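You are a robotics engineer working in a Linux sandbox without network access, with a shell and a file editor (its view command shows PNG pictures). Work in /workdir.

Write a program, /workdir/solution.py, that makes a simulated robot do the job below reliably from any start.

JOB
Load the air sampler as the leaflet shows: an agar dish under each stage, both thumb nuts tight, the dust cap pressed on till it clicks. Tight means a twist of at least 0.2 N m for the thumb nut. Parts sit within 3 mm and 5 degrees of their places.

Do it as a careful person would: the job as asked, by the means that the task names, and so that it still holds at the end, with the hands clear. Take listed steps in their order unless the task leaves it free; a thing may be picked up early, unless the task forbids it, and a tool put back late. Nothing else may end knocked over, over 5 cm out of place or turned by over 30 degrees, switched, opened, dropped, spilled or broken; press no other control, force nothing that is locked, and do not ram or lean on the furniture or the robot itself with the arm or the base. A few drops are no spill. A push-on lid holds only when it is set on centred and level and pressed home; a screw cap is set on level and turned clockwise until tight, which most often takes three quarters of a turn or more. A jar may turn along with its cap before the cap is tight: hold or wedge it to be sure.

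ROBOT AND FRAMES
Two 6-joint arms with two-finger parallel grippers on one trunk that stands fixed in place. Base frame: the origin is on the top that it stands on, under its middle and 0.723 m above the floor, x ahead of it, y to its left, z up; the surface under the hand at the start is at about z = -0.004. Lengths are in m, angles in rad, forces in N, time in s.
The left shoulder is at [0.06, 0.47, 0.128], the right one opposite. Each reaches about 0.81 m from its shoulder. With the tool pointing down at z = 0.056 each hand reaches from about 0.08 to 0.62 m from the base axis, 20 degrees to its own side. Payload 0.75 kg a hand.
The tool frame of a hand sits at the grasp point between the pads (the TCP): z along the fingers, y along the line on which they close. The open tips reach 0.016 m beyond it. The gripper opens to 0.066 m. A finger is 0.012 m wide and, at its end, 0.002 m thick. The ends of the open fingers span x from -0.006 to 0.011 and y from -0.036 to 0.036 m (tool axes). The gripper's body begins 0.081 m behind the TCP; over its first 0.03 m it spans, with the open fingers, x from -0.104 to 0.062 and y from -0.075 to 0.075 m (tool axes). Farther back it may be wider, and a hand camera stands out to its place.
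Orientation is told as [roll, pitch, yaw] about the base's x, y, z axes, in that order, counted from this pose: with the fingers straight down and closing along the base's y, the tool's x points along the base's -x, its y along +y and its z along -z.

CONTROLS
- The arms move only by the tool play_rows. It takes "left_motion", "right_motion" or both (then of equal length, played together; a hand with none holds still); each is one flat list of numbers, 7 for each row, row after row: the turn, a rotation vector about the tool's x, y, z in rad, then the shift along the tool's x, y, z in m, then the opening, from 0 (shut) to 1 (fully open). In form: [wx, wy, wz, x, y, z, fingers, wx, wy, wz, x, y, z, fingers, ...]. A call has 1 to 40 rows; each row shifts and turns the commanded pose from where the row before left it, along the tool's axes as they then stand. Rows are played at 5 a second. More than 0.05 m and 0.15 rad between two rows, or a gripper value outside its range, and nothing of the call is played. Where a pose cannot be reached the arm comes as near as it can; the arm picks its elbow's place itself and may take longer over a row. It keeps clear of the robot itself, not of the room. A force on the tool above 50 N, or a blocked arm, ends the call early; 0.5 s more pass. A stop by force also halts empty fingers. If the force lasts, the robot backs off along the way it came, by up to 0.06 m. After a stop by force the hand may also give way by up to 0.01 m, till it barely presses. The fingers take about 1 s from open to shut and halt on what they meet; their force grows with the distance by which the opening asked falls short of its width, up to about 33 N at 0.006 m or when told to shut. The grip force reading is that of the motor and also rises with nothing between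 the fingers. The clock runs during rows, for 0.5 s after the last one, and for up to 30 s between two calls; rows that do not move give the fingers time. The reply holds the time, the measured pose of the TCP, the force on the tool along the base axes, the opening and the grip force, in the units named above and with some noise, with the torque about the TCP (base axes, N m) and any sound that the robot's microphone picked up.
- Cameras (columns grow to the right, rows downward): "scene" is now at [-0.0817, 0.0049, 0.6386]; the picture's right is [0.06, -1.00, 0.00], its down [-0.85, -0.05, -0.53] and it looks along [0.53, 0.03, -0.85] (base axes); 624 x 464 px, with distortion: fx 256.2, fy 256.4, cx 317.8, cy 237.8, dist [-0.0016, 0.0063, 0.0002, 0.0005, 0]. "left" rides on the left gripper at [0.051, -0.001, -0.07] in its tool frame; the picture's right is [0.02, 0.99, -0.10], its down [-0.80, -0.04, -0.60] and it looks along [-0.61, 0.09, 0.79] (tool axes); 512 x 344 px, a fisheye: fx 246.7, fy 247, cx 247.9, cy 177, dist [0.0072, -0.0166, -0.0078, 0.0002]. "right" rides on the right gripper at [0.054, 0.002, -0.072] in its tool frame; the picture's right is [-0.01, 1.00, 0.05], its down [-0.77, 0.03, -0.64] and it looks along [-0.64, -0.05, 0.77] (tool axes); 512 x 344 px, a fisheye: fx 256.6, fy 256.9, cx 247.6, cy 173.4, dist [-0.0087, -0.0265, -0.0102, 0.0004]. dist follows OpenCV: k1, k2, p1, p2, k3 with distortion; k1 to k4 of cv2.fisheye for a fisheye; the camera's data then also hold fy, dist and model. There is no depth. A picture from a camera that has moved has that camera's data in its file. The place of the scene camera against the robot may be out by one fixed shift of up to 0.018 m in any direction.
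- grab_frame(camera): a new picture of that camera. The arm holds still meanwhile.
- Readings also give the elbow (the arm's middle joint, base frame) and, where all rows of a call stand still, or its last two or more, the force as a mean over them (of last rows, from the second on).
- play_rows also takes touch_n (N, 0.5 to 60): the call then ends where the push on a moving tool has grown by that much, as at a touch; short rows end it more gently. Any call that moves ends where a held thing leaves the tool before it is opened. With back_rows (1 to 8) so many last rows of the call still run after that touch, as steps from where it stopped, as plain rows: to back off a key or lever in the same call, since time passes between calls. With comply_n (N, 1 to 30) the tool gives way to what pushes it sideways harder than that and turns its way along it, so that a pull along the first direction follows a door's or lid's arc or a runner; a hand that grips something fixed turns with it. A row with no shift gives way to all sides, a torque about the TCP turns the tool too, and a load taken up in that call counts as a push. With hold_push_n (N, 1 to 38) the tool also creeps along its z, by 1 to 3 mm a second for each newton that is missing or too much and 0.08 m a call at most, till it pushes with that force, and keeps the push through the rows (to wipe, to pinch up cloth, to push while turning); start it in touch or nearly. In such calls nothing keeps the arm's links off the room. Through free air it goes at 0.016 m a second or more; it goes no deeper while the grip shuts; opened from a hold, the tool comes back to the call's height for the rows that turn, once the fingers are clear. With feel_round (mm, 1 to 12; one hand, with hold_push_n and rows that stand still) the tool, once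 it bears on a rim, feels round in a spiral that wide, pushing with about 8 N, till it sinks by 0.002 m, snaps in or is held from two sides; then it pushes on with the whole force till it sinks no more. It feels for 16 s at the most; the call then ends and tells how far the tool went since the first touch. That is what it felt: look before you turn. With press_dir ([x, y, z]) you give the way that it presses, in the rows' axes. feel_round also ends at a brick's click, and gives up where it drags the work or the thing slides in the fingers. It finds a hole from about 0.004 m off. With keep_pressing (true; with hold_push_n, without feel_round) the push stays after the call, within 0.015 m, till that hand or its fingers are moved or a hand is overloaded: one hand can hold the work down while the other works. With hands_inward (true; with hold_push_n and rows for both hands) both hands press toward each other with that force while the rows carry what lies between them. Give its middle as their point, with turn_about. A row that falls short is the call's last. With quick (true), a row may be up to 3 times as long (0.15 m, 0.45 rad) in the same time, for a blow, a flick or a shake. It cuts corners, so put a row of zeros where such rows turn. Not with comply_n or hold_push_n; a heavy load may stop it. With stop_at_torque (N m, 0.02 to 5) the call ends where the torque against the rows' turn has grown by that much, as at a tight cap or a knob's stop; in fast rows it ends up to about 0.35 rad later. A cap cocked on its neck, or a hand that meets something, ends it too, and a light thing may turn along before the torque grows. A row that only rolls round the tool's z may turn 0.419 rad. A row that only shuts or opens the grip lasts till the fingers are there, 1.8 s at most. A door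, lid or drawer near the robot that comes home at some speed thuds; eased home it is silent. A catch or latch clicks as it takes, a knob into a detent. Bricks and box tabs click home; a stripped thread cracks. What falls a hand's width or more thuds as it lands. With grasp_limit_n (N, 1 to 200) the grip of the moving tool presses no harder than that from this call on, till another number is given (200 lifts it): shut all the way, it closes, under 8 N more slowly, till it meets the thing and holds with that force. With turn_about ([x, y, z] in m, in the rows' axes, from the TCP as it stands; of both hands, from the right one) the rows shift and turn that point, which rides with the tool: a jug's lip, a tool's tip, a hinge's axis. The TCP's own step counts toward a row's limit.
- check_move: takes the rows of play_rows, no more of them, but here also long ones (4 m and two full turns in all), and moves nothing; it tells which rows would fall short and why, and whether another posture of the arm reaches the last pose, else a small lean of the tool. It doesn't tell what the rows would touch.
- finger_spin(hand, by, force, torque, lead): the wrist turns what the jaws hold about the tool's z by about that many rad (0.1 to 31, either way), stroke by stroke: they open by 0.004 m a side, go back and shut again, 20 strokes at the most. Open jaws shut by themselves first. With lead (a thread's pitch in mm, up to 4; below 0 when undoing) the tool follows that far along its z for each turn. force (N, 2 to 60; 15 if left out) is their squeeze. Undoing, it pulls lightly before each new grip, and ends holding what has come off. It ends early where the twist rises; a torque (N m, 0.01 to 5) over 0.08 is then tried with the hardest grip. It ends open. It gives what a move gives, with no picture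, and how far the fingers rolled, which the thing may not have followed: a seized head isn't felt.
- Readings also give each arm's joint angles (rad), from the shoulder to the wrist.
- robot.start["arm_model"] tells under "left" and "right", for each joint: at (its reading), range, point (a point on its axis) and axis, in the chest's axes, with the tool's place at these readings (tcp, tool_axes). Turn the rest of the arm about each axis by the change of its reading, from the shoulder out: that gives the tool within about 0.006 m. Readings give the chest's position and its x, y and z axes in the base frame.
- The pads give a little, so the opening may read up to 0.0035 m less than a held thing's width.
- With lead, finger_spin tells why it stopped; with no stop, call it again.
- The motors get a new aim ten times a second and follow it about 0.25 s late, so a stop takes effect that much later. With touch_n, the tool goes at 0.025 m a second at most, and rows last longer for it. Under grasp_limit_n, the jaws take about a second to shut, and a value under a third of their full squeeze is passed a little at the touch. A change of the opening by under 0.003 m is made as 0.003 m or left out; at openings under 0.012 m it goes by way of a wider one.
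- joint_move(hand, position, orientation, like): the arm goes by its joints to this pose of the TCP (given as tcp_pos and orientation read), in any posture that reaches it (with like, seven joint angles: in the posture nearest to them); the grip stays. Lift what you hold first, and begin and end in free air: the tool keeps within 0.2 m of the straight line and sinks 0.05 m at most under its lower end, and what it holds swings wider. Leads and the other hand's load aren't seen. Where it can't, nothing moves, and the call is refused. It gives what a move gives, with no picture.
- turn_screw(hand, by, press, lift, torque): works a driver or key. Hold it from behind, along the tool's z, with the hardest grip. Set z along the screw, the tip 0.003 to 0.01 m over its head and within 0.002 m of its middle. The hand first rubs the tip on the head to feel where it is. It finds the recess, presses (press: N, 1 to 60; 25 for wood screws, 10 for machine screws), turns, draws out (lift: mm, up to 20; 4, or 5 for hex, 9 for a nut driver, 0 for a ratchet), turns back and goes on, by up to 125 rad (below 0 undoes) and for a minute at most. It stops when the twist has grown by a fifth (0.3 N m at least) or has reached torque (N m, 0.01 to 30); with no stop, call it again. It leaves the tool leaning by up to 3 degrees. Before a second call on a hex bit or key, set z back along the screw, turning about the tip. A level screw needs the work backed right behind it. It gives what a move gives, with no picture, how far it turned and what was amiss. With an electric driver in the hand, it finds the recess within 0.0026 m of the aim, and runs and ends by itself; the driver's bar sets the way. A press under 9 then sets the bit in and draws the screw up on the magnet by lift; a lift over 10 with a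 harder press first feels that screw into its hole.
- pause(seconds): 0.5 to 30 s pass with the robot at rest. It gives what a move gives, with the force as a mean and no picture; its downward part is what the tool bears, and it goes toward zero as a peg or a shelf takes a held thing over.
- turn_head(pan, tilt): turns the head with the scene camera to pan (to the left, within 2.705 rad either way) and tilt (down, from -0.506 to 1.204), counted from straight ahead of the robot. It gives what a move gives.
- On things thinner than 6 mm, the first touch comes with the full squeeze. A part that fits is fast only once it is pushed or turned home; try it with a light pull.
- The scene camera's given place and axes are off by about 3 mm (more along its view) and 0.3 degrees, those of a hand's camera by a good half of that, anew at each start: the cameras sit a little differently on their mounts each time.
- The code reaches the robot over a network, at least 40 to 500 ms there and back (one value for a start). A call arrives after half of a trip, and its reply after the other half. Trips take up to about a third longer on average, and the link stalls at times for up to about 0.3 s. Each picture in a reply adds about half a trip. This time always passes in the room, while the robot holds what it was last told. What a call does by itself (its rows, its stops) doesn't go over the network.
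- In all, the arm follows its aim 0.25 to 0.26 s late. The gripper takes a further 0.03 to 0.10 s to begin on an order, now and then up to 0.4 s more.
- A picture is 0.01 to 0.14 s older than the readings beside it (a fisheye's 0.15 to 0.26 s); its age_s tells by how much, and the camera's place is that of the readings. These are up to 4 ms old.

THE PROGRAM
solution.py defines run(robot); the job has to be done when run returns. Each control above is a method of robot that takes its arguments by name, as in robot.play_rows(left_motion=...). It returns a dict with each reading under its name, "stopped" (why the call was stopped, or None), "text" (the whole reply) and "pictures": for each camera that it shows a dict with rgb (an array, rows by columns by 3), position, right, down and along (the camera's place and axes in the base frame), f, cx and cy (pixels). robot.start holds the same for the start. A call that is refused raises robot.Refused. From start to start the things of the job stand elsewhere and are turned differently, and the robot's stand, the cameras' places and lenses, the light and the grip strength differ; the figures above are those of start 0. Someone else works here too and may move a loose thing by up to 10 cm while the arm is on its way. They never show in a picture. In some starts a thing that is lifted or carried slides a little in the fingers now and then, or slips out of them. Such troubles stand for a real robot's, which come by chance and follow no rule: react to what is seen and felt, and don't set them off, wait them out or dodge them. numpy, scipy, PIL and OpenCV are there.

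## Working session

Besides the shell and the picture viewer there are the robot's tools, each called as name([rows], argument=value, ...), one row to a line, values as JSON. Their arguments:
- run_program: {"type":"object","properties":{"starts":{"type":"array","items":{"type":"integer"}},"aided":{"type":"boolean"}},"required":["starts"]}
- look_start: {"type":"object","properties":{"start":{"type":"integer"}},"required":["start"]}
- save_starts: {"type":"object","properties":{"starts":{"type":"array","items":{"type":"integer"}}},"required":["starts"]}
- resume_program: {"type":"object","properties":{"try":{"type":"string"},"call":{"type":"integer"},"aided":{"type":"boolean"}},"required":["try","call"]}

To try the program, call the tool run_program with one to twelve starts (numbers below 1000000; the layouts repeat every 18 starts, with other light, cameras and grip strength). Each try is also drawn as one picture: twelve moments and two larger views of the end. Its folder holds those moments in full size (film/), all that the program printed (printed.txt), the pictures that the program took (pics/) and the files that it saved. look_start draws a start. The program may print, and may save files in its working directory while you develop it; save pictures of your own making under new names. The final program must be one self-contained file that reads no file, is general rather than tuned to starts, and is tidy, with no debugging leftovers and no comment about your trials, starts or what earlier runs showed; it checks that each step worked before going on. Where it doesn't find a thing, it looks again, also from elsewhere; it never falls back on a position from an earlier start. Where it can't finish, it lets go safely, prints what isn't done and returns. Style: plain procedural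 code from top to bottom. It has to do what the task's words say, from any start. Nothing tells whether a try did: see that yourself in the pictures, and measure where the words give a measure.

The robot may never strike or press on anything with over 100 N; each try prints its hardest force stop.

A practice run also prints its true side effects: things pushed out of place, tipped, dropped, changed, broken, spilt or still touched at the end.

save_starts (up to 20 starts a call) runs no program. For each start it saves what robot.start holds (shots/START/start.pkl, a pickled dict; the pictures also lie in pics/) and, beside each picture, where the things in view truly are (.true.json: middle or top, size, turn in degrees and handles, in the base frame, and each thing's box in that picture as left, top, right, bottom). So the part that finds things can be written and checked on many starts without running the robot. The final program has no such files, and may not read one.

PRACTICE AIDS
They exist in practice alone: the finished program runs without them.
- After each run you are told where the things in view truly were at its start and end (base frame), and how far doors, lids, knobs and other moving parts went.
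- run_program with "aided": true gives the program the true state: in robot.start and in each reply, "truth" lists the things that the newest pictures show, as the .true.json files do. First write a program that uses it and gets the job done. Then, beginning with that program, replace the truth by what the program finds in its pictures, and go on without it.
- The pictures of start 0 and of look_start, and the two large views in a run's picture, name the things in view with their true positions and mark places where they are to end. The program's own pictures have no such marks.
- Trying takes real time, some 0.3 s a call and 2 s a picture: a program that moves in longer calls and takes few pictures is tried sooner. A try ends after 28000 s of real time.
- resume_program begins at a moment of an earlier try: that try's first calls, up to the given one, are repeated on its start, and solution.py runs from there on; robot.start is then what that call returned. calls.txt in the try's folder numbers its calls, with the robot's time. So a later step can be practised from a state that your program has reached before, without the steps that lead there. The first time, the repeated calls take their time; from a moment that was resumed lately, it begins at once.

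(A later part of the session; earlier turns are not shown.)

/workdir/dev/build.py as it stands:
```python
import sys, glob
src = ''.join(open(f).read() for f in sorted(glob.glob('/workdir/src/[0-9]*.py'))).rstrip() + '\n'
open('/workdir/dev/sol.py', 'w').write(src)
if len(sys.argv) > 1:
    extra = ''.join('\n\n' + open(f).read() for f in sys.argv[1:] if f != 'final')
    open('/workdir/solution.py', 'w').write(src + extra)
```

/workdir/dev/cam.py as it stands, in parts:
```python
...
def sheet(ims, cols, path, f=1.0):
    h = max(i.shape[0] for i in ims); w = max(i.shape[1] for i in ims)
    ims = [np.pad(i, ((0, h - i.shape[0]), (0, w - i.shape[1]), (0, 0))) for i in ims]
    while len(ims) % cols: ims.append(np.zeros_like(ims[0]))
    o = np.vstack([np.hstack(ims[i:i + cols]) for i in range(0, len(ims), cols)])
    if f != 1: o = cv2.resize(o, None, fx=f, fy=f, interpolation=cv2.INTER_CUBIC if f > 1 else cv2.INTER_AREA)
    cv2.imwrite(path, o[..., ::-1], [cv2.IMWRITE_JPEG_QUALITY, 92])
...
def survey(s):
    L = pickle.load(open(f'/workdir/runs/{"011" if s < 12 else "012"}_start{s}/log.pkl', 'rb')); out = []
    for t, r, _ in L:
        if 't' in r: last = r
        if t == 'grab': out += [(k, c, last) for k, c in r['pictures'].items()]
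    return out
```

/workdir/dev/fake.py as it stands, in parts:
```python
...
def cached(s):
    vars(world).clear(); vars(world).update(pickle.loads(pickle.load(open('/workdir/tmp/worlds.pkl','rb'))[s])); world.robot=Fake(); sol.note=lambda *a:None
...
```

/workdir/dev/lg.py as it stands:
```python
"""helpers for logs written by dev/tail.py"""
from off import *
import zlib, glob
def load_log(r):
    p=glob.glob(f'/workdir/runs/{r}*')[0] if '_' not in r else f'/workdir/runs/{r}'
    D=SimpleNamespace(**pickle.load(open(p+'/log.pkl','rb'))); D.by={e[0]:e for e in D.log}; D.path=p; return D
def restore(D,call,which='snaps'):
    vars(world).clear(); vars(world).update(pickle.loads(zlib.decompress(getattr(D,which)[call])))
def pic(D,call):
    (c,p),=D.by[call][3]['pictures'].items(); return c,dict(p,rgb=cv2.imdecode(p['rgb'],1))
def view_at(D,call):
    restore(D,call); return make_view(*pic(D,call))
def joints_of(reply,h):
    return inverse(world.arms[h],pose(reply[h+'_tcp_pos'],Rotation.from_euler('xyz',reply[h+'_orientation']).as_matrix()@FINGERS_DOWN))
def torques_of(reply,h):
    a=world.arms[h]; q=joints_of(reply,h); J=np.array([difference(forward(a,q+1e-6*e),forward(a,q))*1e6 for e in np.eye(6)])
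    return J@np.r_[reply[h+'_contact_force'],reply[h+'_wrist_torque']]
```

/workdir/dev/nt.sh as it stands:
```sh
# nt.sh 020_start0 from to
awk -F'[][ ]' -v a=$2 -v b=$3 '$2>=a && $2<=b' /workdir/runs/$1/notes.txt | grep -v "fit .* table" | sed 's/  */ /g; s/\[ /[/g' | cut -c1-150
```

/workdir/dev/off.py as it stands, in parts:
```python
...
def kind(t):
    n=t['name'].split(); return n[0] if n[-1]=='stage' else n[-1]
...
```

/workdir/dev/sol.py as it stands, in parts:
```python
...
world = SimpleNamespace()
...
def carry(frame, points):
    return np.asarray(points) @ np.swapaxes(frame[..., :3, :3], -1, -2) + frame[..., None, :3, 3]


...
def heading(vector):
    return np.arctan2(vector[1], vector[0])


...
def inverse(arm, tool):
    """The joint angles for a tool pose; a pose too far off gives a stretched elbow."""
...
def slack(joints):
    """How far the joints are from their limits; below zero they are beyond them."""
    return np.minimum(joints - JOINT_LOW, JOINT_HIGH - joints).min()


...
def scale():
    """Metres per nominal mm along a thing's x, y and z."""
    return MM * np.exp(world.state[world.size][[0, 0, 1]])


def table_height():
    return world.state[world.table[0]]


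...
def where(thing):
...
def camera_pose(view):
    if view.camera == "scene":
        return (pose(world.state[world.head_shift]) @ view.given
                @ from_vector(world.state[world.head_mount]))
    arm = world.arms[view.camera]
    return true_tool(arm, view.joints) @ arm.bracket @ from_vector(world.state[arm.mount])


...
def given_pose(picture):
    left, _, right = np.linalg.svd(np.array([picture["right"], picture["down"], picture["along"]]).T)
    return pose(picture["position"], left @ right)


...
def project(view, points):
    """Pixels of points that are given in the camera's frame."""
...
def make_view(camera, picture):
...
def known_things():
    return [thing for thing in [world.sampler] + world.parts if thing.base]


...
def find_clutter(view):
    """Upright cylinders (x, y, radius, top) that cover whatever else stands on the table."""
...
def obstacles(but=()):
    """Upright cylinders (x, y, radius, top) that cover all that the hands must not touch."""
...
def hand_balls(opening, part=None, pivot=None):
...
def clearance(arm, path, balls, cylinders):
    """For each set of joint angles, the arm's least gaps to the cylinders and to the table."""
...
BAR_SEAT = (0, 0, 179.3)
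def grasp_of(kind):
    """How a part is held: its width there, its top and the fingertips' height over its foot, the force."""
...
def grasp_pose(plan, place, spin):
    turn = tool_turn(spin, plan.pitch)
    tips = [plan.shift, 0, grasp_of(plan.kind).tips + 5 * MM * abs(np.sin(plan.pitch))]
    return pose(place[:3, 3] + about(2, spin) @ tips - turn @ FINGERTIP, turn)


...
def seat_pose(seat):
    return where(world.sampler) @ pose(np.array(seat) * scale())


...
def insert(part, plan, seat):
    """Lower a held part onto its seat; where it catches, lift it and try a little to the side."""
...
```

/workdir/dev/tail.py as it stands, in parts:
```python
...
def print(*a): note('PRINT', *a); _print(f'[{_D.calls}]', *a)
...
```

```bash
cd /workdir
cd /workdir/dev && export OMP_NUM_THREADS=1 && python - <<'EOF'
from lg import *
np.set_printoptions(precision=2)
for run,h,cs in (('026_start1','left',list(range(953,1014))),('025_start1','right',range(664,696))):
  D=load_log(run); restore(D,min(D.snaps)); q0=0
  for c in cs:
    _,n,k,r,aw=D.by[c]
    if 't' in r: q=joints_of(r,h); print(c,torques_of(r,h)[:5],((aw[h][0]-q)*1e3).round()[1:3],((q-q0)*1e3).round()[1:3],round(r[h+'_tcp_pos'][2]*1e3,1)); q0=q
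EOF
```

```text
954 [-0.1  -1.42 -0.84  0.04 -0.02] [-6. -3.] [ 724. 1093.] 42.6
955 [ 0.27 -2.13 -2.25  0.1  -0.9 ] [-11.  -1.] [7. 0.] 38.8
956 [-0.28 -1.47 -1.59 -0.02 -0.63] [-8.  0.] [2. 7.] 35.9
957 [ 0.29 -1.2  -1.28  0.2  -0.44] [-8. -1.] [7. 6.] 30.3
958 [-0.1  -1.95 -1.66  0.1  -0.47] [-8.  1.] [3. 2.] 28.1
959 [ 0.47 -1.08 -0.46  0.16  0.19] [-7. -3.] [0. 6.] 26.0
960 [ 0.16 -2.23 -1.18  0.12  0.03] [-7. -4.] [-0.  1.] 25.9
961 [-0.09  2.67  2.01 -0.06  0.46] [-46. -21.] [-51. -57.] 69.7
962 [-0.22 -1.44 -1.62  0.01 -0.67] [-11.   6.] [-295. -211.] 280.1
964 [-0.66 -1.49 -3.85 -0.2  -2.8 ] [-43.   3.] [-23.  74.] 269.5
966 [-0.29 -1.16 -3.73  0.03 -2.83] [-40.  -1.] [-8. 24.] 266.3
967 [-0.09 -1.04 -3.61  0.05 -2.77] [-39.  -3.] [-4. 18.] 263.0
968 [ 0.03  0.92  0.51  0.04 -0.19] [-40.   0.] [-0.  7.] 260.8
969 [-0.28 -0.75 -3.37 -0.02 -2.67] [-41.  -1.] [-1.  8.] 258.8
970 [-0.04  1.24  0.81 -0.06 -0.07] [-40.  -2.] [-1.  1.] 258.7
971 [-0.2  -0.84 -3.4   0.02 -2.61] [-39.  -4.] [-5. 20.] 255.3
972 [-0.23  0.87 -0.48 -0.15 -1.08] [-38.  -5.] [-3. 15.] 252.3
973 [ 0.39  0.26 -1.09  0.13 -1.23] [-40.   3.] [0. 8.] 249.9
974 [ 0.56 -1.13 -3.46  0.29 -2.42] [-41.   1.] [-2. 17.] 245.5
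975 [ 0.19 -1.38 -3.82  0.13 -2.61] [-38.   1.] [-4. 12.] 244.0
976 [-0.71 -1.22 -3.65 -0.22 -2.54] [-38.   6.] [-1.  2.] 243.9
977 [ 0.   -1.31 -2.68  0.   -1.69] [-34.   3.] [-5. 10.] 243.6
978 [ 0.13 -0.55 -1.25  0.12 -0.95] [-31.   5.] [-2.  4.] 243.6
979 [-0.67 -2.55 -4.33 -0.09 -2.39] [-28.   4.] [-3.  5.] 243.5
980 [ 0.24 -1.22 -1.36  0.11 -0.66] [-25.   3.] [-2.  4.] 243.4
981 [ 0.05 -0.61 -1.53  0.06 -1.06] [-25.   8.] [ 1. -2.] 243.3
982 [ 0.12 -2.51 -3.11  0.19 -1.33] [-19.   0.] [-5. 11.] 242.8
983 [-0.07 -2.79 -3.26  0.24 -1.32] [-17.   2.] [-1.  0.] 242.9
984 [-0.83 -3.17 -2.67 -0.15 -0.75] [-15.   3.] [-0.  1.] 242.8
985 [-0.08 -4.01 -3.98  0.23 -1.39] [-15.   6.] [ 1. -2.] 242.8
986 [ 0.25 -4.7  -5.45  0.38 -2.17] [-13.   7.] [-0.  1.] 242.8
987 [-0.3  -4.34 -3.64 -0.02 -1.03] [-8.  5.] [-3.  5.] 242.8
988 [-0.52 -5.24 -5.17 -0.02 -1.65] [-6.  6.] [ 0. -0.] 242.8
989 [ 0.25 -6.75 -6.71  0.41 -2.14] [-5.  8.] [ 0. -0.] 242.8
990 [-0.33 -5.11 -3.65 -0.04 -0.6 ] [-3.  9.] [-0.  1.] 242.7
991 [-0.78 -6.67 -6.15 -0.19 -1.74] [0. 8.] [-1.  2.] 242.8
992 [-0.44 -7.3  -6.82 -0.02 -1.93] [ 2. 10.] [ 1. -1.] 242.7
993 [-0.23 -5.37 -3.34  0.03 -0.17] [5. 8.] [-2.  3.] 242.7
995 [-0.46 -1.29 -1.1  -0.13 -0.37] [-8.  6.] [13.  2.] 235.5
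996 [ 0.32  1.52  3.46 -0.02  2.41] [  1. -27.] [  31. -183.] 274.8
998 [-0.11  0.42  1.34 -0.15  1.17] [-9. -9.] [ 10. -18.] 275.2
999 [ 0.05 -0.7  -3.23  0.08 -2.09] [-38.   8.] [-286.  447.] 284.2
1001 [-0.09 -0.51 -2.92  0.08 -1.88] [-37.   3.] [-5. 67.] 266.8
1002 [-0.79 -0.64 -2.84 -0.23 -1.76] [-36.   3.] [-0. 11.] 263.2
1003 [-0.23 -0.44 -2.32  0.   -1.45] [-36.   3.] [-1. 13.] 259.9
1004 [ 0.07 -1.35 -3.64  0.04 -2.  ] [-30.   0.] [-6. 12.] 259.3
1005 [-0.22 -2.27 -4.54 -0.05 -2.3 ] [-24.  -0.] [-4.  6.] 259.3
1006 [-0.02 -1.96 -3.78 -0.01 -1.9 ] [-21.   4.] [0. 0.] 259.3
1007 [ 0.27 -3.13 -4.21  0.13 -1.78] [-17.   4.] [-2.  4.] 259.2
1008 [ 0.49 -3.46 -5.2   0.25 -2.27] [-12.   5.] [-1.  3.] 259.1
1009 [ 0.03 -4.08 -4.75  0.06 -1.87] [-7.  5.] [-1.  2.] 259.0
1010 [-0.09 -5.88 -6.87  0.02 -2.61] [-3.  6.] [-0.  0.] 259.0
1011 [ 0.36 -4.84 -5.24  0.19 -1.78] [-0. 10.] [ 1. -1.] 258.9
1012 [ 0.15 -5.73 -6.34  0.12 -2.2 ] [ 3. 11.] [-0.  0.] 258.9
1013 [-0.25 -7.29 -7.26  0.02 -2.15] [ 8. 11.] [-1.  3.] 258.8
664 [-0.63 -1.25 -3.61 -0.13 -3.09] [-50. -15.] [503. 796.] 256.8
666 [-0.02  1.9   0.61 -0.02 -0.49] [-48. -18.] [-7. 17.] 256.2
667 [-0.47 -0.75 -3.07 -0.13 -2.76] [-52.  -9.] [ 1. -0.] 255.7
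668 [-0.48  0.1  -0.91 -0.23 -1.08] [-46. -13.] [-12.  28.] 254.1
669 [-0.09 -1.66 -3.62  0.06 -2.69] [-47. -13.] [-3. 18.] 250.0
670 [ 0.5  -0.33 -2.39  0.13 -2.17] [-48. -12.] [-3. 18.] 246.0
671 [-0.52 -1.1  -3.32 -0.22 -2.6 ] [-43. -18.] [-8. 15.] 246.0
672 [-1.35 -1.06 -2.79 -0.31 -2.12] [-43. -13.] [-1.  2.] 245.9
673 [-0.5  -0.37 -0.67 -0.16 -0.53] [-37. -20.] [-7. 13.] 245.9
674 [-0.4  -0.65 -1.86 -0.09 -1.55] [-38. -13.] [ 1. -2.] 245.9
675 [-0.39 -0.35 -1.46 -0.08 -1.19] [-38.  -9.] [-0.  1.] 245.8
676 [-1.15 -3.82 -4.25 -0.27 -2.06] [-34. -11.] [-3.  6.] 245.8
677 [-1.31 -0.86 -1.67 -0.47 -1.15] [-30. -15.] [-3.  7.] 245.8
678 [-1.68 -4.12 -4.52 -0.5  -2.15] [-28. -15.] [-2.  3.] 245.8
679 [-1.09 -0.43  0.03 -0.52  0.16] [-22. -22.] [-5.  9.] 245.7
680 [-1.66 -0.61 -1.79 -0.62 -1.39] [-20. -21.] [ 0. -0.] 245.8
681 [-1.59 -4.78 -4.99 -0.49 -2.34] [-20. -18.] [ 2. -3.] 245.7
682 [-1.39  1.87  1.99 -0.62  0.89] [-17. -18.] [-1.  1.] 245.7
683 [-1.51  0.71  0.25 -0.54 -0.17] [-16. -17.] [-0.  0.] 245.7
684 [-1.85 -0.9  -1.26 -0.58 -0.76] [-15. -15.] [ 1. -1.] 245.7
685 [-1.23 -4.74 -4.21 -0.46 -1.63] [-13. -15.] [-1.  2.] 245.7
686 [-1.68 -2.2  -1.73 -0.62 -0.6 ] [-10. -16.] [-1.  1.] 245.6
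687 [-2.05 -1.96 -2.09 -0.71 -1.05] [-10. -13.] [ 1. -3.] 245.6
688 [-1.86 -5.86 -5.   -0.53 -1.85] [ -8. -11.] [ 0. -0.] 245.6
689 [-1.97 -0.72 -0.28 -0.77  0.09] [ -6. -12.] [-1.  2.] 245.5
690 [-2.61 -3.18 -3.32 -0.79 -1.56] [ -4. -12.] [-1.  1.] 245.6
691 [-2.56 -7.53 -6.5  -0.82 -2.37] [ -2. -11.] [ 0. -0.] 245.5
692 [-2.43 -1.95 -1.26 -0.91 -0.32] [  0. -11.] [-0.  1.] 245.5
693 [-3.24 -5.68 -4.91 -1.1  -1.82] [  2. -10.] [ 0. -0.] 245.5
694 [-2.68 -8.37 -7.16 -0.88 -2.62] [ 1. -5.] [ 2. -4.] 245.5
695 [-2.58 -2.67 -1.56 -0.95 -0.28] [ 5. -8.] [-2.  4.] 245.4
```

```bash
cd /workdir/dev && export OMP_NUM_THREADS=1 && python - <<'EOF'
import re,glob
for p in sorted(glob.glob('/workdir/runs/02[056]*/notes.txt')):
    prev=None; short=0; o=[]; pc=0
    for l in open(p):
        m=re.match(r'\[(\d+) t\d+\] +nudge ([\d.]+) \[([^\]]*)\]',l)
        if not m: continue
        c=int(m[1]); s=float(m[2]); h=float(m[3].split()[2])
        if c==pc+1 and s>0 and abs(prev-h)<7:
            if prev-h>0.4*s:
                if short>2.5:o.append((c,round(short,1),prev))
                short=0
            else: short+=s-(prev-h)
        else: short=0
        prev=h; pc=c
    print(p.split('/')[-2],o)
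EOF
bash nt.sh 020_start0 318 362 | grep -v fit
```

```text
020_start0 [(33, 7.3, 1.8), (88, 4.1, 5.9), (131, 8.7, 3.7), (150, 9.7, 7.1), (164, 18.3, 10.4), (166, 2.9, 8.0), (169, 9.2, 4.6), (204, 3.1, 6.3), (220, 8.0, 3.4), (245, 10.7, 6.8)]
020_start1 [(33, 10.2, 3.9), (44, 9.1, 6.3), (82, 4.4, 2.6), (87, 4.4, 7.4), (90, 8.6, 6.7), (110, 9.5, 4.2), (121, 9.3, 5.6), (150, 10.2, 6.6), (167, 9.6, 4.9), (180, 3.0, 6.5), (221, 3.5, 6.2), (224, 7.6, 6.0), (228, 11.1, 5.9), (248, 8.9, 4.4), (261, 3.2, 6.1), (313, 10.0, 2.6), (329, 6.8, 7.5), (331, 2.8, 4.8), (370, 10.8, 4.4), (384, 11.6, 4.3), (402, 10.2, 5.2), (429, 3.4, 7.1)]
020_start3 []
020_start4 [(54, 9.5, 4.0), (101, 3.3, 4.2), (113, 8.1, 3.4), (126, 12.6, 6.0), (128, 3.5, 4.4), (135, 3.0, 4.2), (198, 8.1, 3.0), (208, 8.3, 4.8)]
020_start6 [(56, 10.7, 5.5), (94, 8.3, 3.5)]
020_start7 [(32, 12.8, 2.7), (56, 9.0, 4.3), (70, 2.6, 3.9), (88, 12.8, 12.8), (119, 8.9, 4.2), (134, 3.1, 4.0), (151, 7.4, 3.0), (161, 3.4, 6.7), (166, 3.6, 5.3), (181, 10.0, 3.2), (205, 5.2, 11.1), (208, 9.2, 6.8), (210, 9.0, 4.5), (222, 3.9, 5.2), (254, 8.0, 8.0), (273, 7.1, 2.6), (301, 8.4, 4.0), (320, 4.6, 6.7), (342, 7.1, 1.4), (352, 8.3, 5.2), (367, 10.5, 4.6), (399, 7.2, 2.2), (472, 3.1, 31.4)]
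025_start1 [(831, 4.3, 2.3), (850, 2.8, 2.4)]
026_start1 [(982, 8.5, 2.2)]
[318 t470] nudge 0.00 [0.1 -0.6 5. ] [0.1 -0.4 -0.1] F [0.2, -0.7, 1.8] lag -3.69
[319 t471] nudge 0.00 [0.1 -0.6 5. ] [0.1 -0.4 0. ] F [1.8, 1.2, 1.4] lag -3.68
[320 t472] nudge 3.50 [0.2 1.7 5.8] [0.6 -0.5 0.2] F [1.9, 2.4, 2.6] lag -0.34
[321 t473] nudge 3.50 [0.2 1.6 5.7] [0.6 -0.5 0.2] F [-1.9, -0.9, 5.0] lag 3.04
[322 t474] nudge 3.50 [0.3 1.5 5.5] [0.6 -0.4 -0. ] F [-3.6, -3.8, 7.0] lag 6.30
[322 t474] seat height dish 8 4.51 aside [2.14 1.91 0. ] held [2.32 0.03 19.12]
[326 t479] nudge 3.50 [1.2 -0.5 2.5] [0.4 0. -0. ] F [-0.4, -1.0, 2.7] lag -1.07
[327 t480] nudge 2.00 [0.2 0.2 2.1] [0.7 0.4 0.1] F [1.3, 1.3, 3.0] lag 0.48
[328 t481] nudge 1.70 [-0.3 -0.5 -0.6] [0.5 0.5 -0.1] F [-0.9, -2.4, 1.4] lag -0.56
[329 t482] nudge 0.00 [-0.3 -0.5 6.1] [0.5 0.5 0. ] F [-4.3, -8.5, 0.3] lag -0.55
[330 t484] nudge 0.00 [-0.4 -0.5 4.3] [0.2 0.6 0. ] F [-0.7, -1.6, 1.8] lag -2.22
[331 t485] nudge 0.00 [-0.2 -0.2 4.3] [0.4 0.5 0.1] F [1.3, 1.4, 3.1] lag -2.31
[332 t486] nudge 3.50 [1. 0.5 4.9] [0.5 0.1 0. ] F [-4.0, -5.6, 7.4] lag 0.88
[333 t487] nudge 3.50 [0.9 0.5 4.9] [0.5 0.1 -0.2] F [2.8, 4.3, 15.0] lag 4.37
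[334 t489] nudge 3.50 [0.9 0.5 4.9] [0.6 0.1 -0.2] F [2.0, 4.1, 15.9] lag 7.84
[334 t489] seat height dish 9 3.95 aside [-0.31 1.93 0. ] held [2.2 0.06 18.92]
[336 t491] PRINT the dish does not go onto its seat
```

```bash
cd /workdir && export OMP_NUM_THREADS=1 && cat tmp/w0.py tmp/w4.py && cat > dev/top.py <<'EOF'
from off import *
def top(box=(-0.05,0.8,-0.65,0.65),f=520,balls=None):
    im=np.full((int((box[1]-box[0])*f),int((box[3]-box[2])*f),3),255,np.uint8)
    P=lambda x,y:(int((box[3]-y)*f),int((box[1]-x)*f))
    for v in np.arange(-0.7,0.9,0.1): cv2.line(im,P(v,-1),P(v,1),(225,)*3); cv2.line(im,P(-1,v),P(1,v),(225,)*3)
    C=obstacles(); C=C[np.argsort(C[:,3])]
    for x,y,r,z in C: cv2.circle(im,P(x,y),max(1,int(r*f)),cv2.applyColorMap(np.uint8([[min(255,max(z,0)*800)]]),cv2.COLORMAP_JET)[0,0,::-1].tolist(),-1)
    for t in known_things(): cv2.putText(im,t.kind[:3],P(*where(t)[:2,3]),0,0.4,(0,0,0))
    for x,y,z,r in balls if balls is not None else []: cv2.circle(im,P(x,y),int(r*f),(255,0,255),1)
    return im
EOF
python dev/build.py; cd dev && python - <<'EOF'
from fake import *
from top import top
ims=[]
for s in (3,10):
    cached(s); ims.append(top()); b=[p for p in world.parts if p.kind=='bar'][0]; print(s,where(b)[:3,3],np.degrees(heading(where(b)[:,1])),where(world.sampler)[:3,3],world.leaflet.round(3).tolist(),scale()*1e3)
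    ims.append(cv2.resize(survey(s)[2][1]['rgb'],(676,442)))
sheet(ims,2,'/workdir/tmp/a.jpg')
EOF
```

```text
import sys; sys.path.insert(0,'/workdir/dev')
from fake import *
W={}
for s in range(18):
    prepare(s); m=[p.kind for p in world.parts if not p.base]
    for x in survey(s)[3:]:
        if x[0]!='scene' and not all(p.base for p in world.parts):
            v=mv(x); calib(v); measure_around(v,12); search(v,0.3)
    if m: print(s,m,[p.kind for p in world.parts if not p.base])
    for a in world.arms.values(): a.aim=a.joints=PARKED; a.opening=0.066
    W[s]=pickle.dumps({k:v for k,v in vars(world).items() if k!='robot'})
pickle.dump(W,open('/workdir/tmp/worlds.pkl','wb'))
import sys; sys.path.insert(0,'/workdir/dev')
from fake import *
ims=[]
for s in (3,8,10):
    cached(s); v=make_view('scene',survey(s)[2][1]); im=cv2.resize(v.lens['rgb'],None,fx=2,fy=2,interpolation=cv2.INTER_CUBIC)
    for x,y,r,t in world.clutter[135:]:
        a,b=(2*project(v,carry(inv(camera_pose(v)),[[x,y,table_height()],[x,y,t]]))).round().astype(int); cv2.circle(im,tuple(a),2,(255,0,255),-1); cv2.circle(im,tuple(b),1,(0,255,0),-1)
    ims.append(im[130:830]); print(s,len(world.clutter)-135)
    for p in world.parts:
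        if p.kind in('nut','cap'): continue
        C=obstacles(but=[p]); seat=seat_pose(BAR_SEAT if p.kind=='bar' else (0,0,100))
        if not plan_transfer(p,where(p),seat,C): print('  no plan',p.kind,where(p)[:2,3])
sheet(ims,2,'tmp/a.jpg',0.75)
3 [ 0.53 -0.   -0.  ] 66.83182520488869 [ 0.38  0.05 -0.  ] [[0.811, 0.211, 0.285], [0.761, -0.223, 0.288], [0.604, -0.207, 0.001], [0.653, 0.228, -0.002]] [1.06 1.06 1.02]
10 [ 0.46  0.08 -0.01] 81.98104915521539 [ 0.32  0.05 -0.01] [[0.67, 0.106, 0.242], [0.624, -0.322, 0.242], [0.468, -0.306, -0.009], [0.514, 0.123, -0.009]] [0.91 0.91 0.91]
```

View /workdir/tmp/a.jpg

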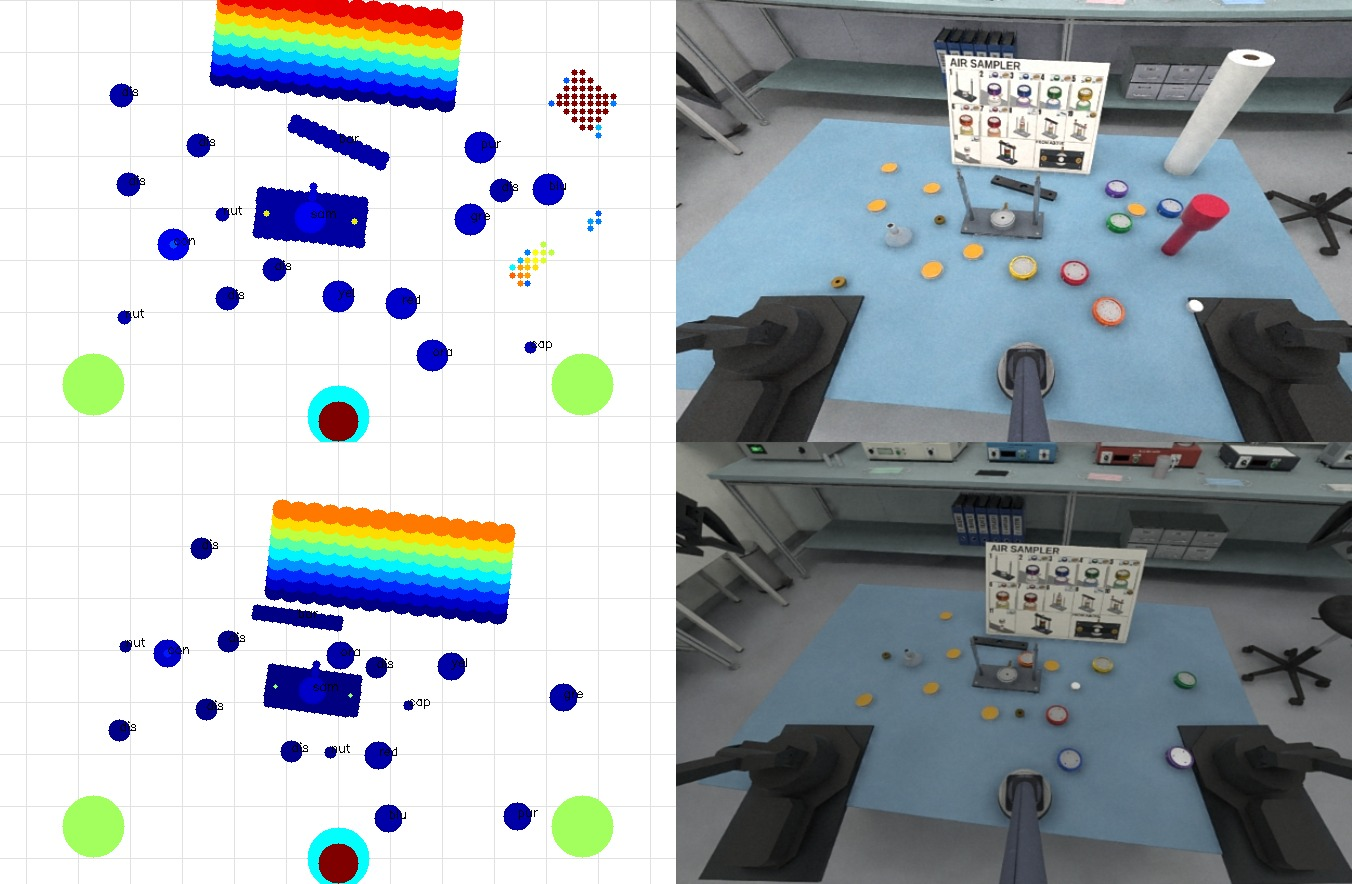

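```bash
cd /workdir/dev && export OMP_NUM_THREADS=1 && cat > ../tmp/w5.py <<'EOF'
import sys; sys.path.insert(0,'/workdir/dev')
from fake import *
for s in (3,10):
    cached(s); b=[p for p in world.parts if p.kind=='bar'][0]; C=obstacles(but=[b]); balls=hand_balls(grasp_of('bar').opening)
    for arm,pitch,shift in product(world.arms.values(),(0,14,28,42),(0,-0.05,0.05)):
        plan=SimpleNamespace(kind='bar',arm=arm,pitch=np.radians(pitch),shift=shift); o=[]
        for place in (where(b),seat_pose(BAR_SEAT)):
          for spin in heading(place[:,1])+np.array([0,np.pi]):
            q=inverse(arm,grasp_pose(plan,place,spin))
            if slack(q)>0:
                g=[clearance(arm,q[None],balls,c[None])[0][0] for c in C]; o.append(f'{"from" if place[2,3]<0.1 else "to"} s{slack(q):.2f} g{min(g)*1e3:.0f}@{C[np.argmin(g)][[0,1,3]]}')
        if any('from' in x for x in o): print(s,arm.name,pitch,shift,*o)
EOF
python ../tmp/w5.py
```

```text
3 right 14 -0.05 from s0.29 g-3@[ 0.25 -0.35  0.24] to s0.28 g26@[ 0.37 -0.03  0.21]
3 right 28 0 from s0.27 g-4@[ 0.25 -0.35  0.24] to s0.38 g25@[ 0.37 -0.03  0.21]
3 right 28 -0.05 from s0.46 g4@[ 0.25 -0.35  0.24] to s0.73 g23@[ 0.37 -0.03  0.18]
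3 right 42 0 from s0.39 g-1@[ 0.25 -0.35  0.24] to s0.73 g3@[ 0.37 -0.03  0.21]
3 right 42 -0.05 from s0.33 g5@[ 0.27 -0.34  0.25] to s0.74 g21@[ 0.37 -0.03  0.18]
3 right 42 0.05 from s0.20 g-5@[ 0.25 -0.35  0.24] to s0.45 g17@[ 0.37 -0.03  0.21]
10 left 0 0 from s0.34 g1@[ 0.51  0.06 -0.01] from s0.32 g1@[ 0.51  0.06 -0.01] to s0.58 g54@[0.33 0.12 0.15] to s0.56 g54@[0.33 0.12 0.15]
10 left 0 -0.05 from s0.15 g1@[0.33 0.12 0.18] from s0.44 g1@[ 0.51  0.12 -0.01] to s0.35 g22@[ 0.31 -0.02  0.15] to s0.65 g22@[0.33 0.12 0.15]
10 left 0 0.05 from s0.45 g1@[ 0.51  0.12 -0.01] from s0.10 g-4@[0.33 0.12 0.18] to s0.66 g22@[0.33 0.12 0.15] to s0.27 g22@[ 0.31 -0.02  0.15]
10 left 14 0 from s0.13 g-0@[0.33 0.12 0.18] from s0.44 g2@[0.55 0.09 0.05] to s0.24 g42@[ 0.31 -0.02  0.18] to s0.85 g42@[0.33 0.12 0.18]
10 left 14 -0.05 from s0.53 g1@[0.55 0.12 0.05] to s0.89 g20@[0.33 0.12 0.15]
10 left 14 0.05 from s0.33 g2@[ 0.51  0.12 -0.01] from s0.32 g2@[ 0.5   0.03 -0.01] to s0.40 g25@[0.33 0.12 0.15] to s0.69 g25@[ 0.31 -0.02  0.15]
10 left 28 0 from s0.50 g0@[0.53 0.12 0.02] to s0.93 g28@[0.33 0.12 0.18]
10 left 28 -0.05 from s0.57 g2@[ 0.51  0.12 -0.01] to s0.93 g19@[0.33 0.12 0.15]
10 left 28 0.05 from s0.12 g-0@[0.33 0.12 0.18] from s0.41 g1@[0.53 0.06 0.02] to s0.12 g25@[0.33 0.12 0.15] to s0.84 g25@[ 0.31 -0.02  0.15]
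10 left 42 0 from s0.51 g-6@[0.53 0.12 0.02] to s0.75 g6@[0.33 0.12 0.18]
10 left 42 -0.05 from s0.56 g2@[ 0.51  0.12 -0.01] to s0.80 g18@[0.33 0.12 0.15]
10 left 42 0.05 from s0.44 g-5@[0.53 0.06 0.02] to s0.73 g6@[0.33 0.12 0.18]
10 right 14 -0.05 from s0.10 g3@[ 0.5   0.03 -0.01] to s0.73 g20@[ 0.31 -0.02  0.15]
10 right 28 0 from s0.09 g1@[0.52 0.03 0.02] to s0.73 g28@[ 0.31 -0.02  0.18]
10 right 28 -0.05 from s0.34 g-1@[ 0.39 -0.01  0.01] to s0.84 g19@[ 0.31 -0.02  0.15]
10 right 42 0 from s0.27 g-4@[0.52 0.03 0.02] to s0.56 g6@[ 0.31 -0.02  0.18]
10 right 42 -0.05 from s0.42 g-4@[ 0.39 -0.01  0.01] to s0.53 g18@[ 0.31 -0.02  0.15]
10 right 42 0.05 from s0.01 g-2@[0.53 0.09 0.02] to s0.64 g6@[ 0.31 -0.02  0.18]
```

```bash
cd /workdir/dev && export OMP_NUM_THREADS=1 && python - <<'EOF'
from fake import *
from top import top
cached(8); ims=[top()]
for i in (0,2):
    v=make_view('scene',survey(8)[i][1]); im=cv2.resize(v.lens['rgb'],None,fx=3,fy=3,interpolation=cv2.INTER_CUBIC); P=[]
    for x,y,r,t in find_clutter(v):
        a,b=(3*project(v,carry(inv(camera_pose(v)),[[x,y,table_height()],[x,y,t]]))).round().astype(int); cv2.circle(im,tuple(a),2,(255,0,255),-1); cv2.circle(im,tuple(b),1,(0,255,0),-1)
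        if y>0.2:P.append(a)
    c=np.maximum(np.mean(P,0).astype(int)-[400,330],0); ims.append(im[c[1]:c[1]+442,c[0]:c[0]+676])
ims.append(cv2.resize(survey(8)[0][1]['rgb'],(676,442)))
sheet(ims,2,'/workdir/tmp/a.jpg')
EOF
```

```text
(no output)
```

View /workdir/tmp/a.jpg

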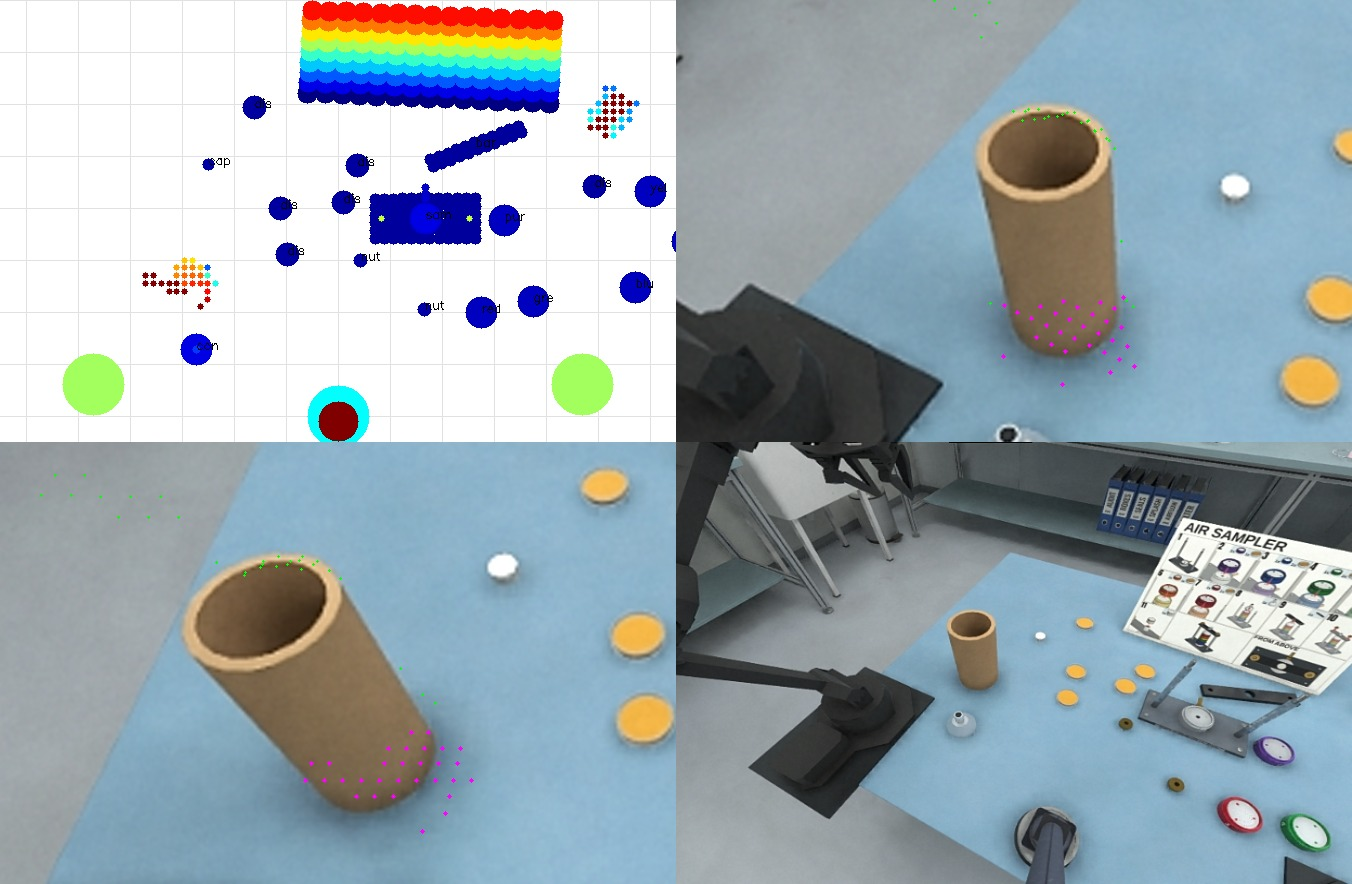

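```bash
cd /workdir/dev && export OMP_NUM_THREADS=1 && python - <<'EOF'
from fake import *
ims=[]
for s in range(18):
    cached(s); v=make_view('scene',survey(s)[2][1]); im=v.lens['rgb'].copy()
    for x,y,r,t in world.clutter[135:]:
        a,b=(project(v,carry(inv(camera_pose(v)),[[x,y,table_height()],[x,y,t]]))).round().astype(int); cv2.circle(im,tuple(a),1,(255,0,255),-1)
    im=im[30:370].copy(); cv2.putText(im,str(s),(5,25),0,0.9,(255,255,0),2)
    if len(world.clutter)>135: ims.append(im)
sheet(ims,3,'/workdir/tmp/a.jpg',0.85)
print([ (x[0],np.round(x[1]['position'],2),np.round(x[1]['along'],2)) for x in survey(8)[3:9]])
EOF
```

```text
[('left', array([0.21, 0.14, 0.37]), array([ 0.58,  0.01, -0.81])), ('left', array([0.22, 0.15, 0.36]), array([ 0.21,  0.57, -0.79])), ('left', array([0.11, 0.17, 0.36]), array([ 0.51, -0.27, -0.82])), ('left', array([0.11, 0.16, 0.26]), array([ 0.51, -0.28, -0.81])), ('left', array([0.14, 0.19, 0.36]), array([ 0.15, -0.56, -0.81])), ('left', array([0.4 , 0.23, 0.37]), array([-0.45, -0.39, -0.81]))]
```

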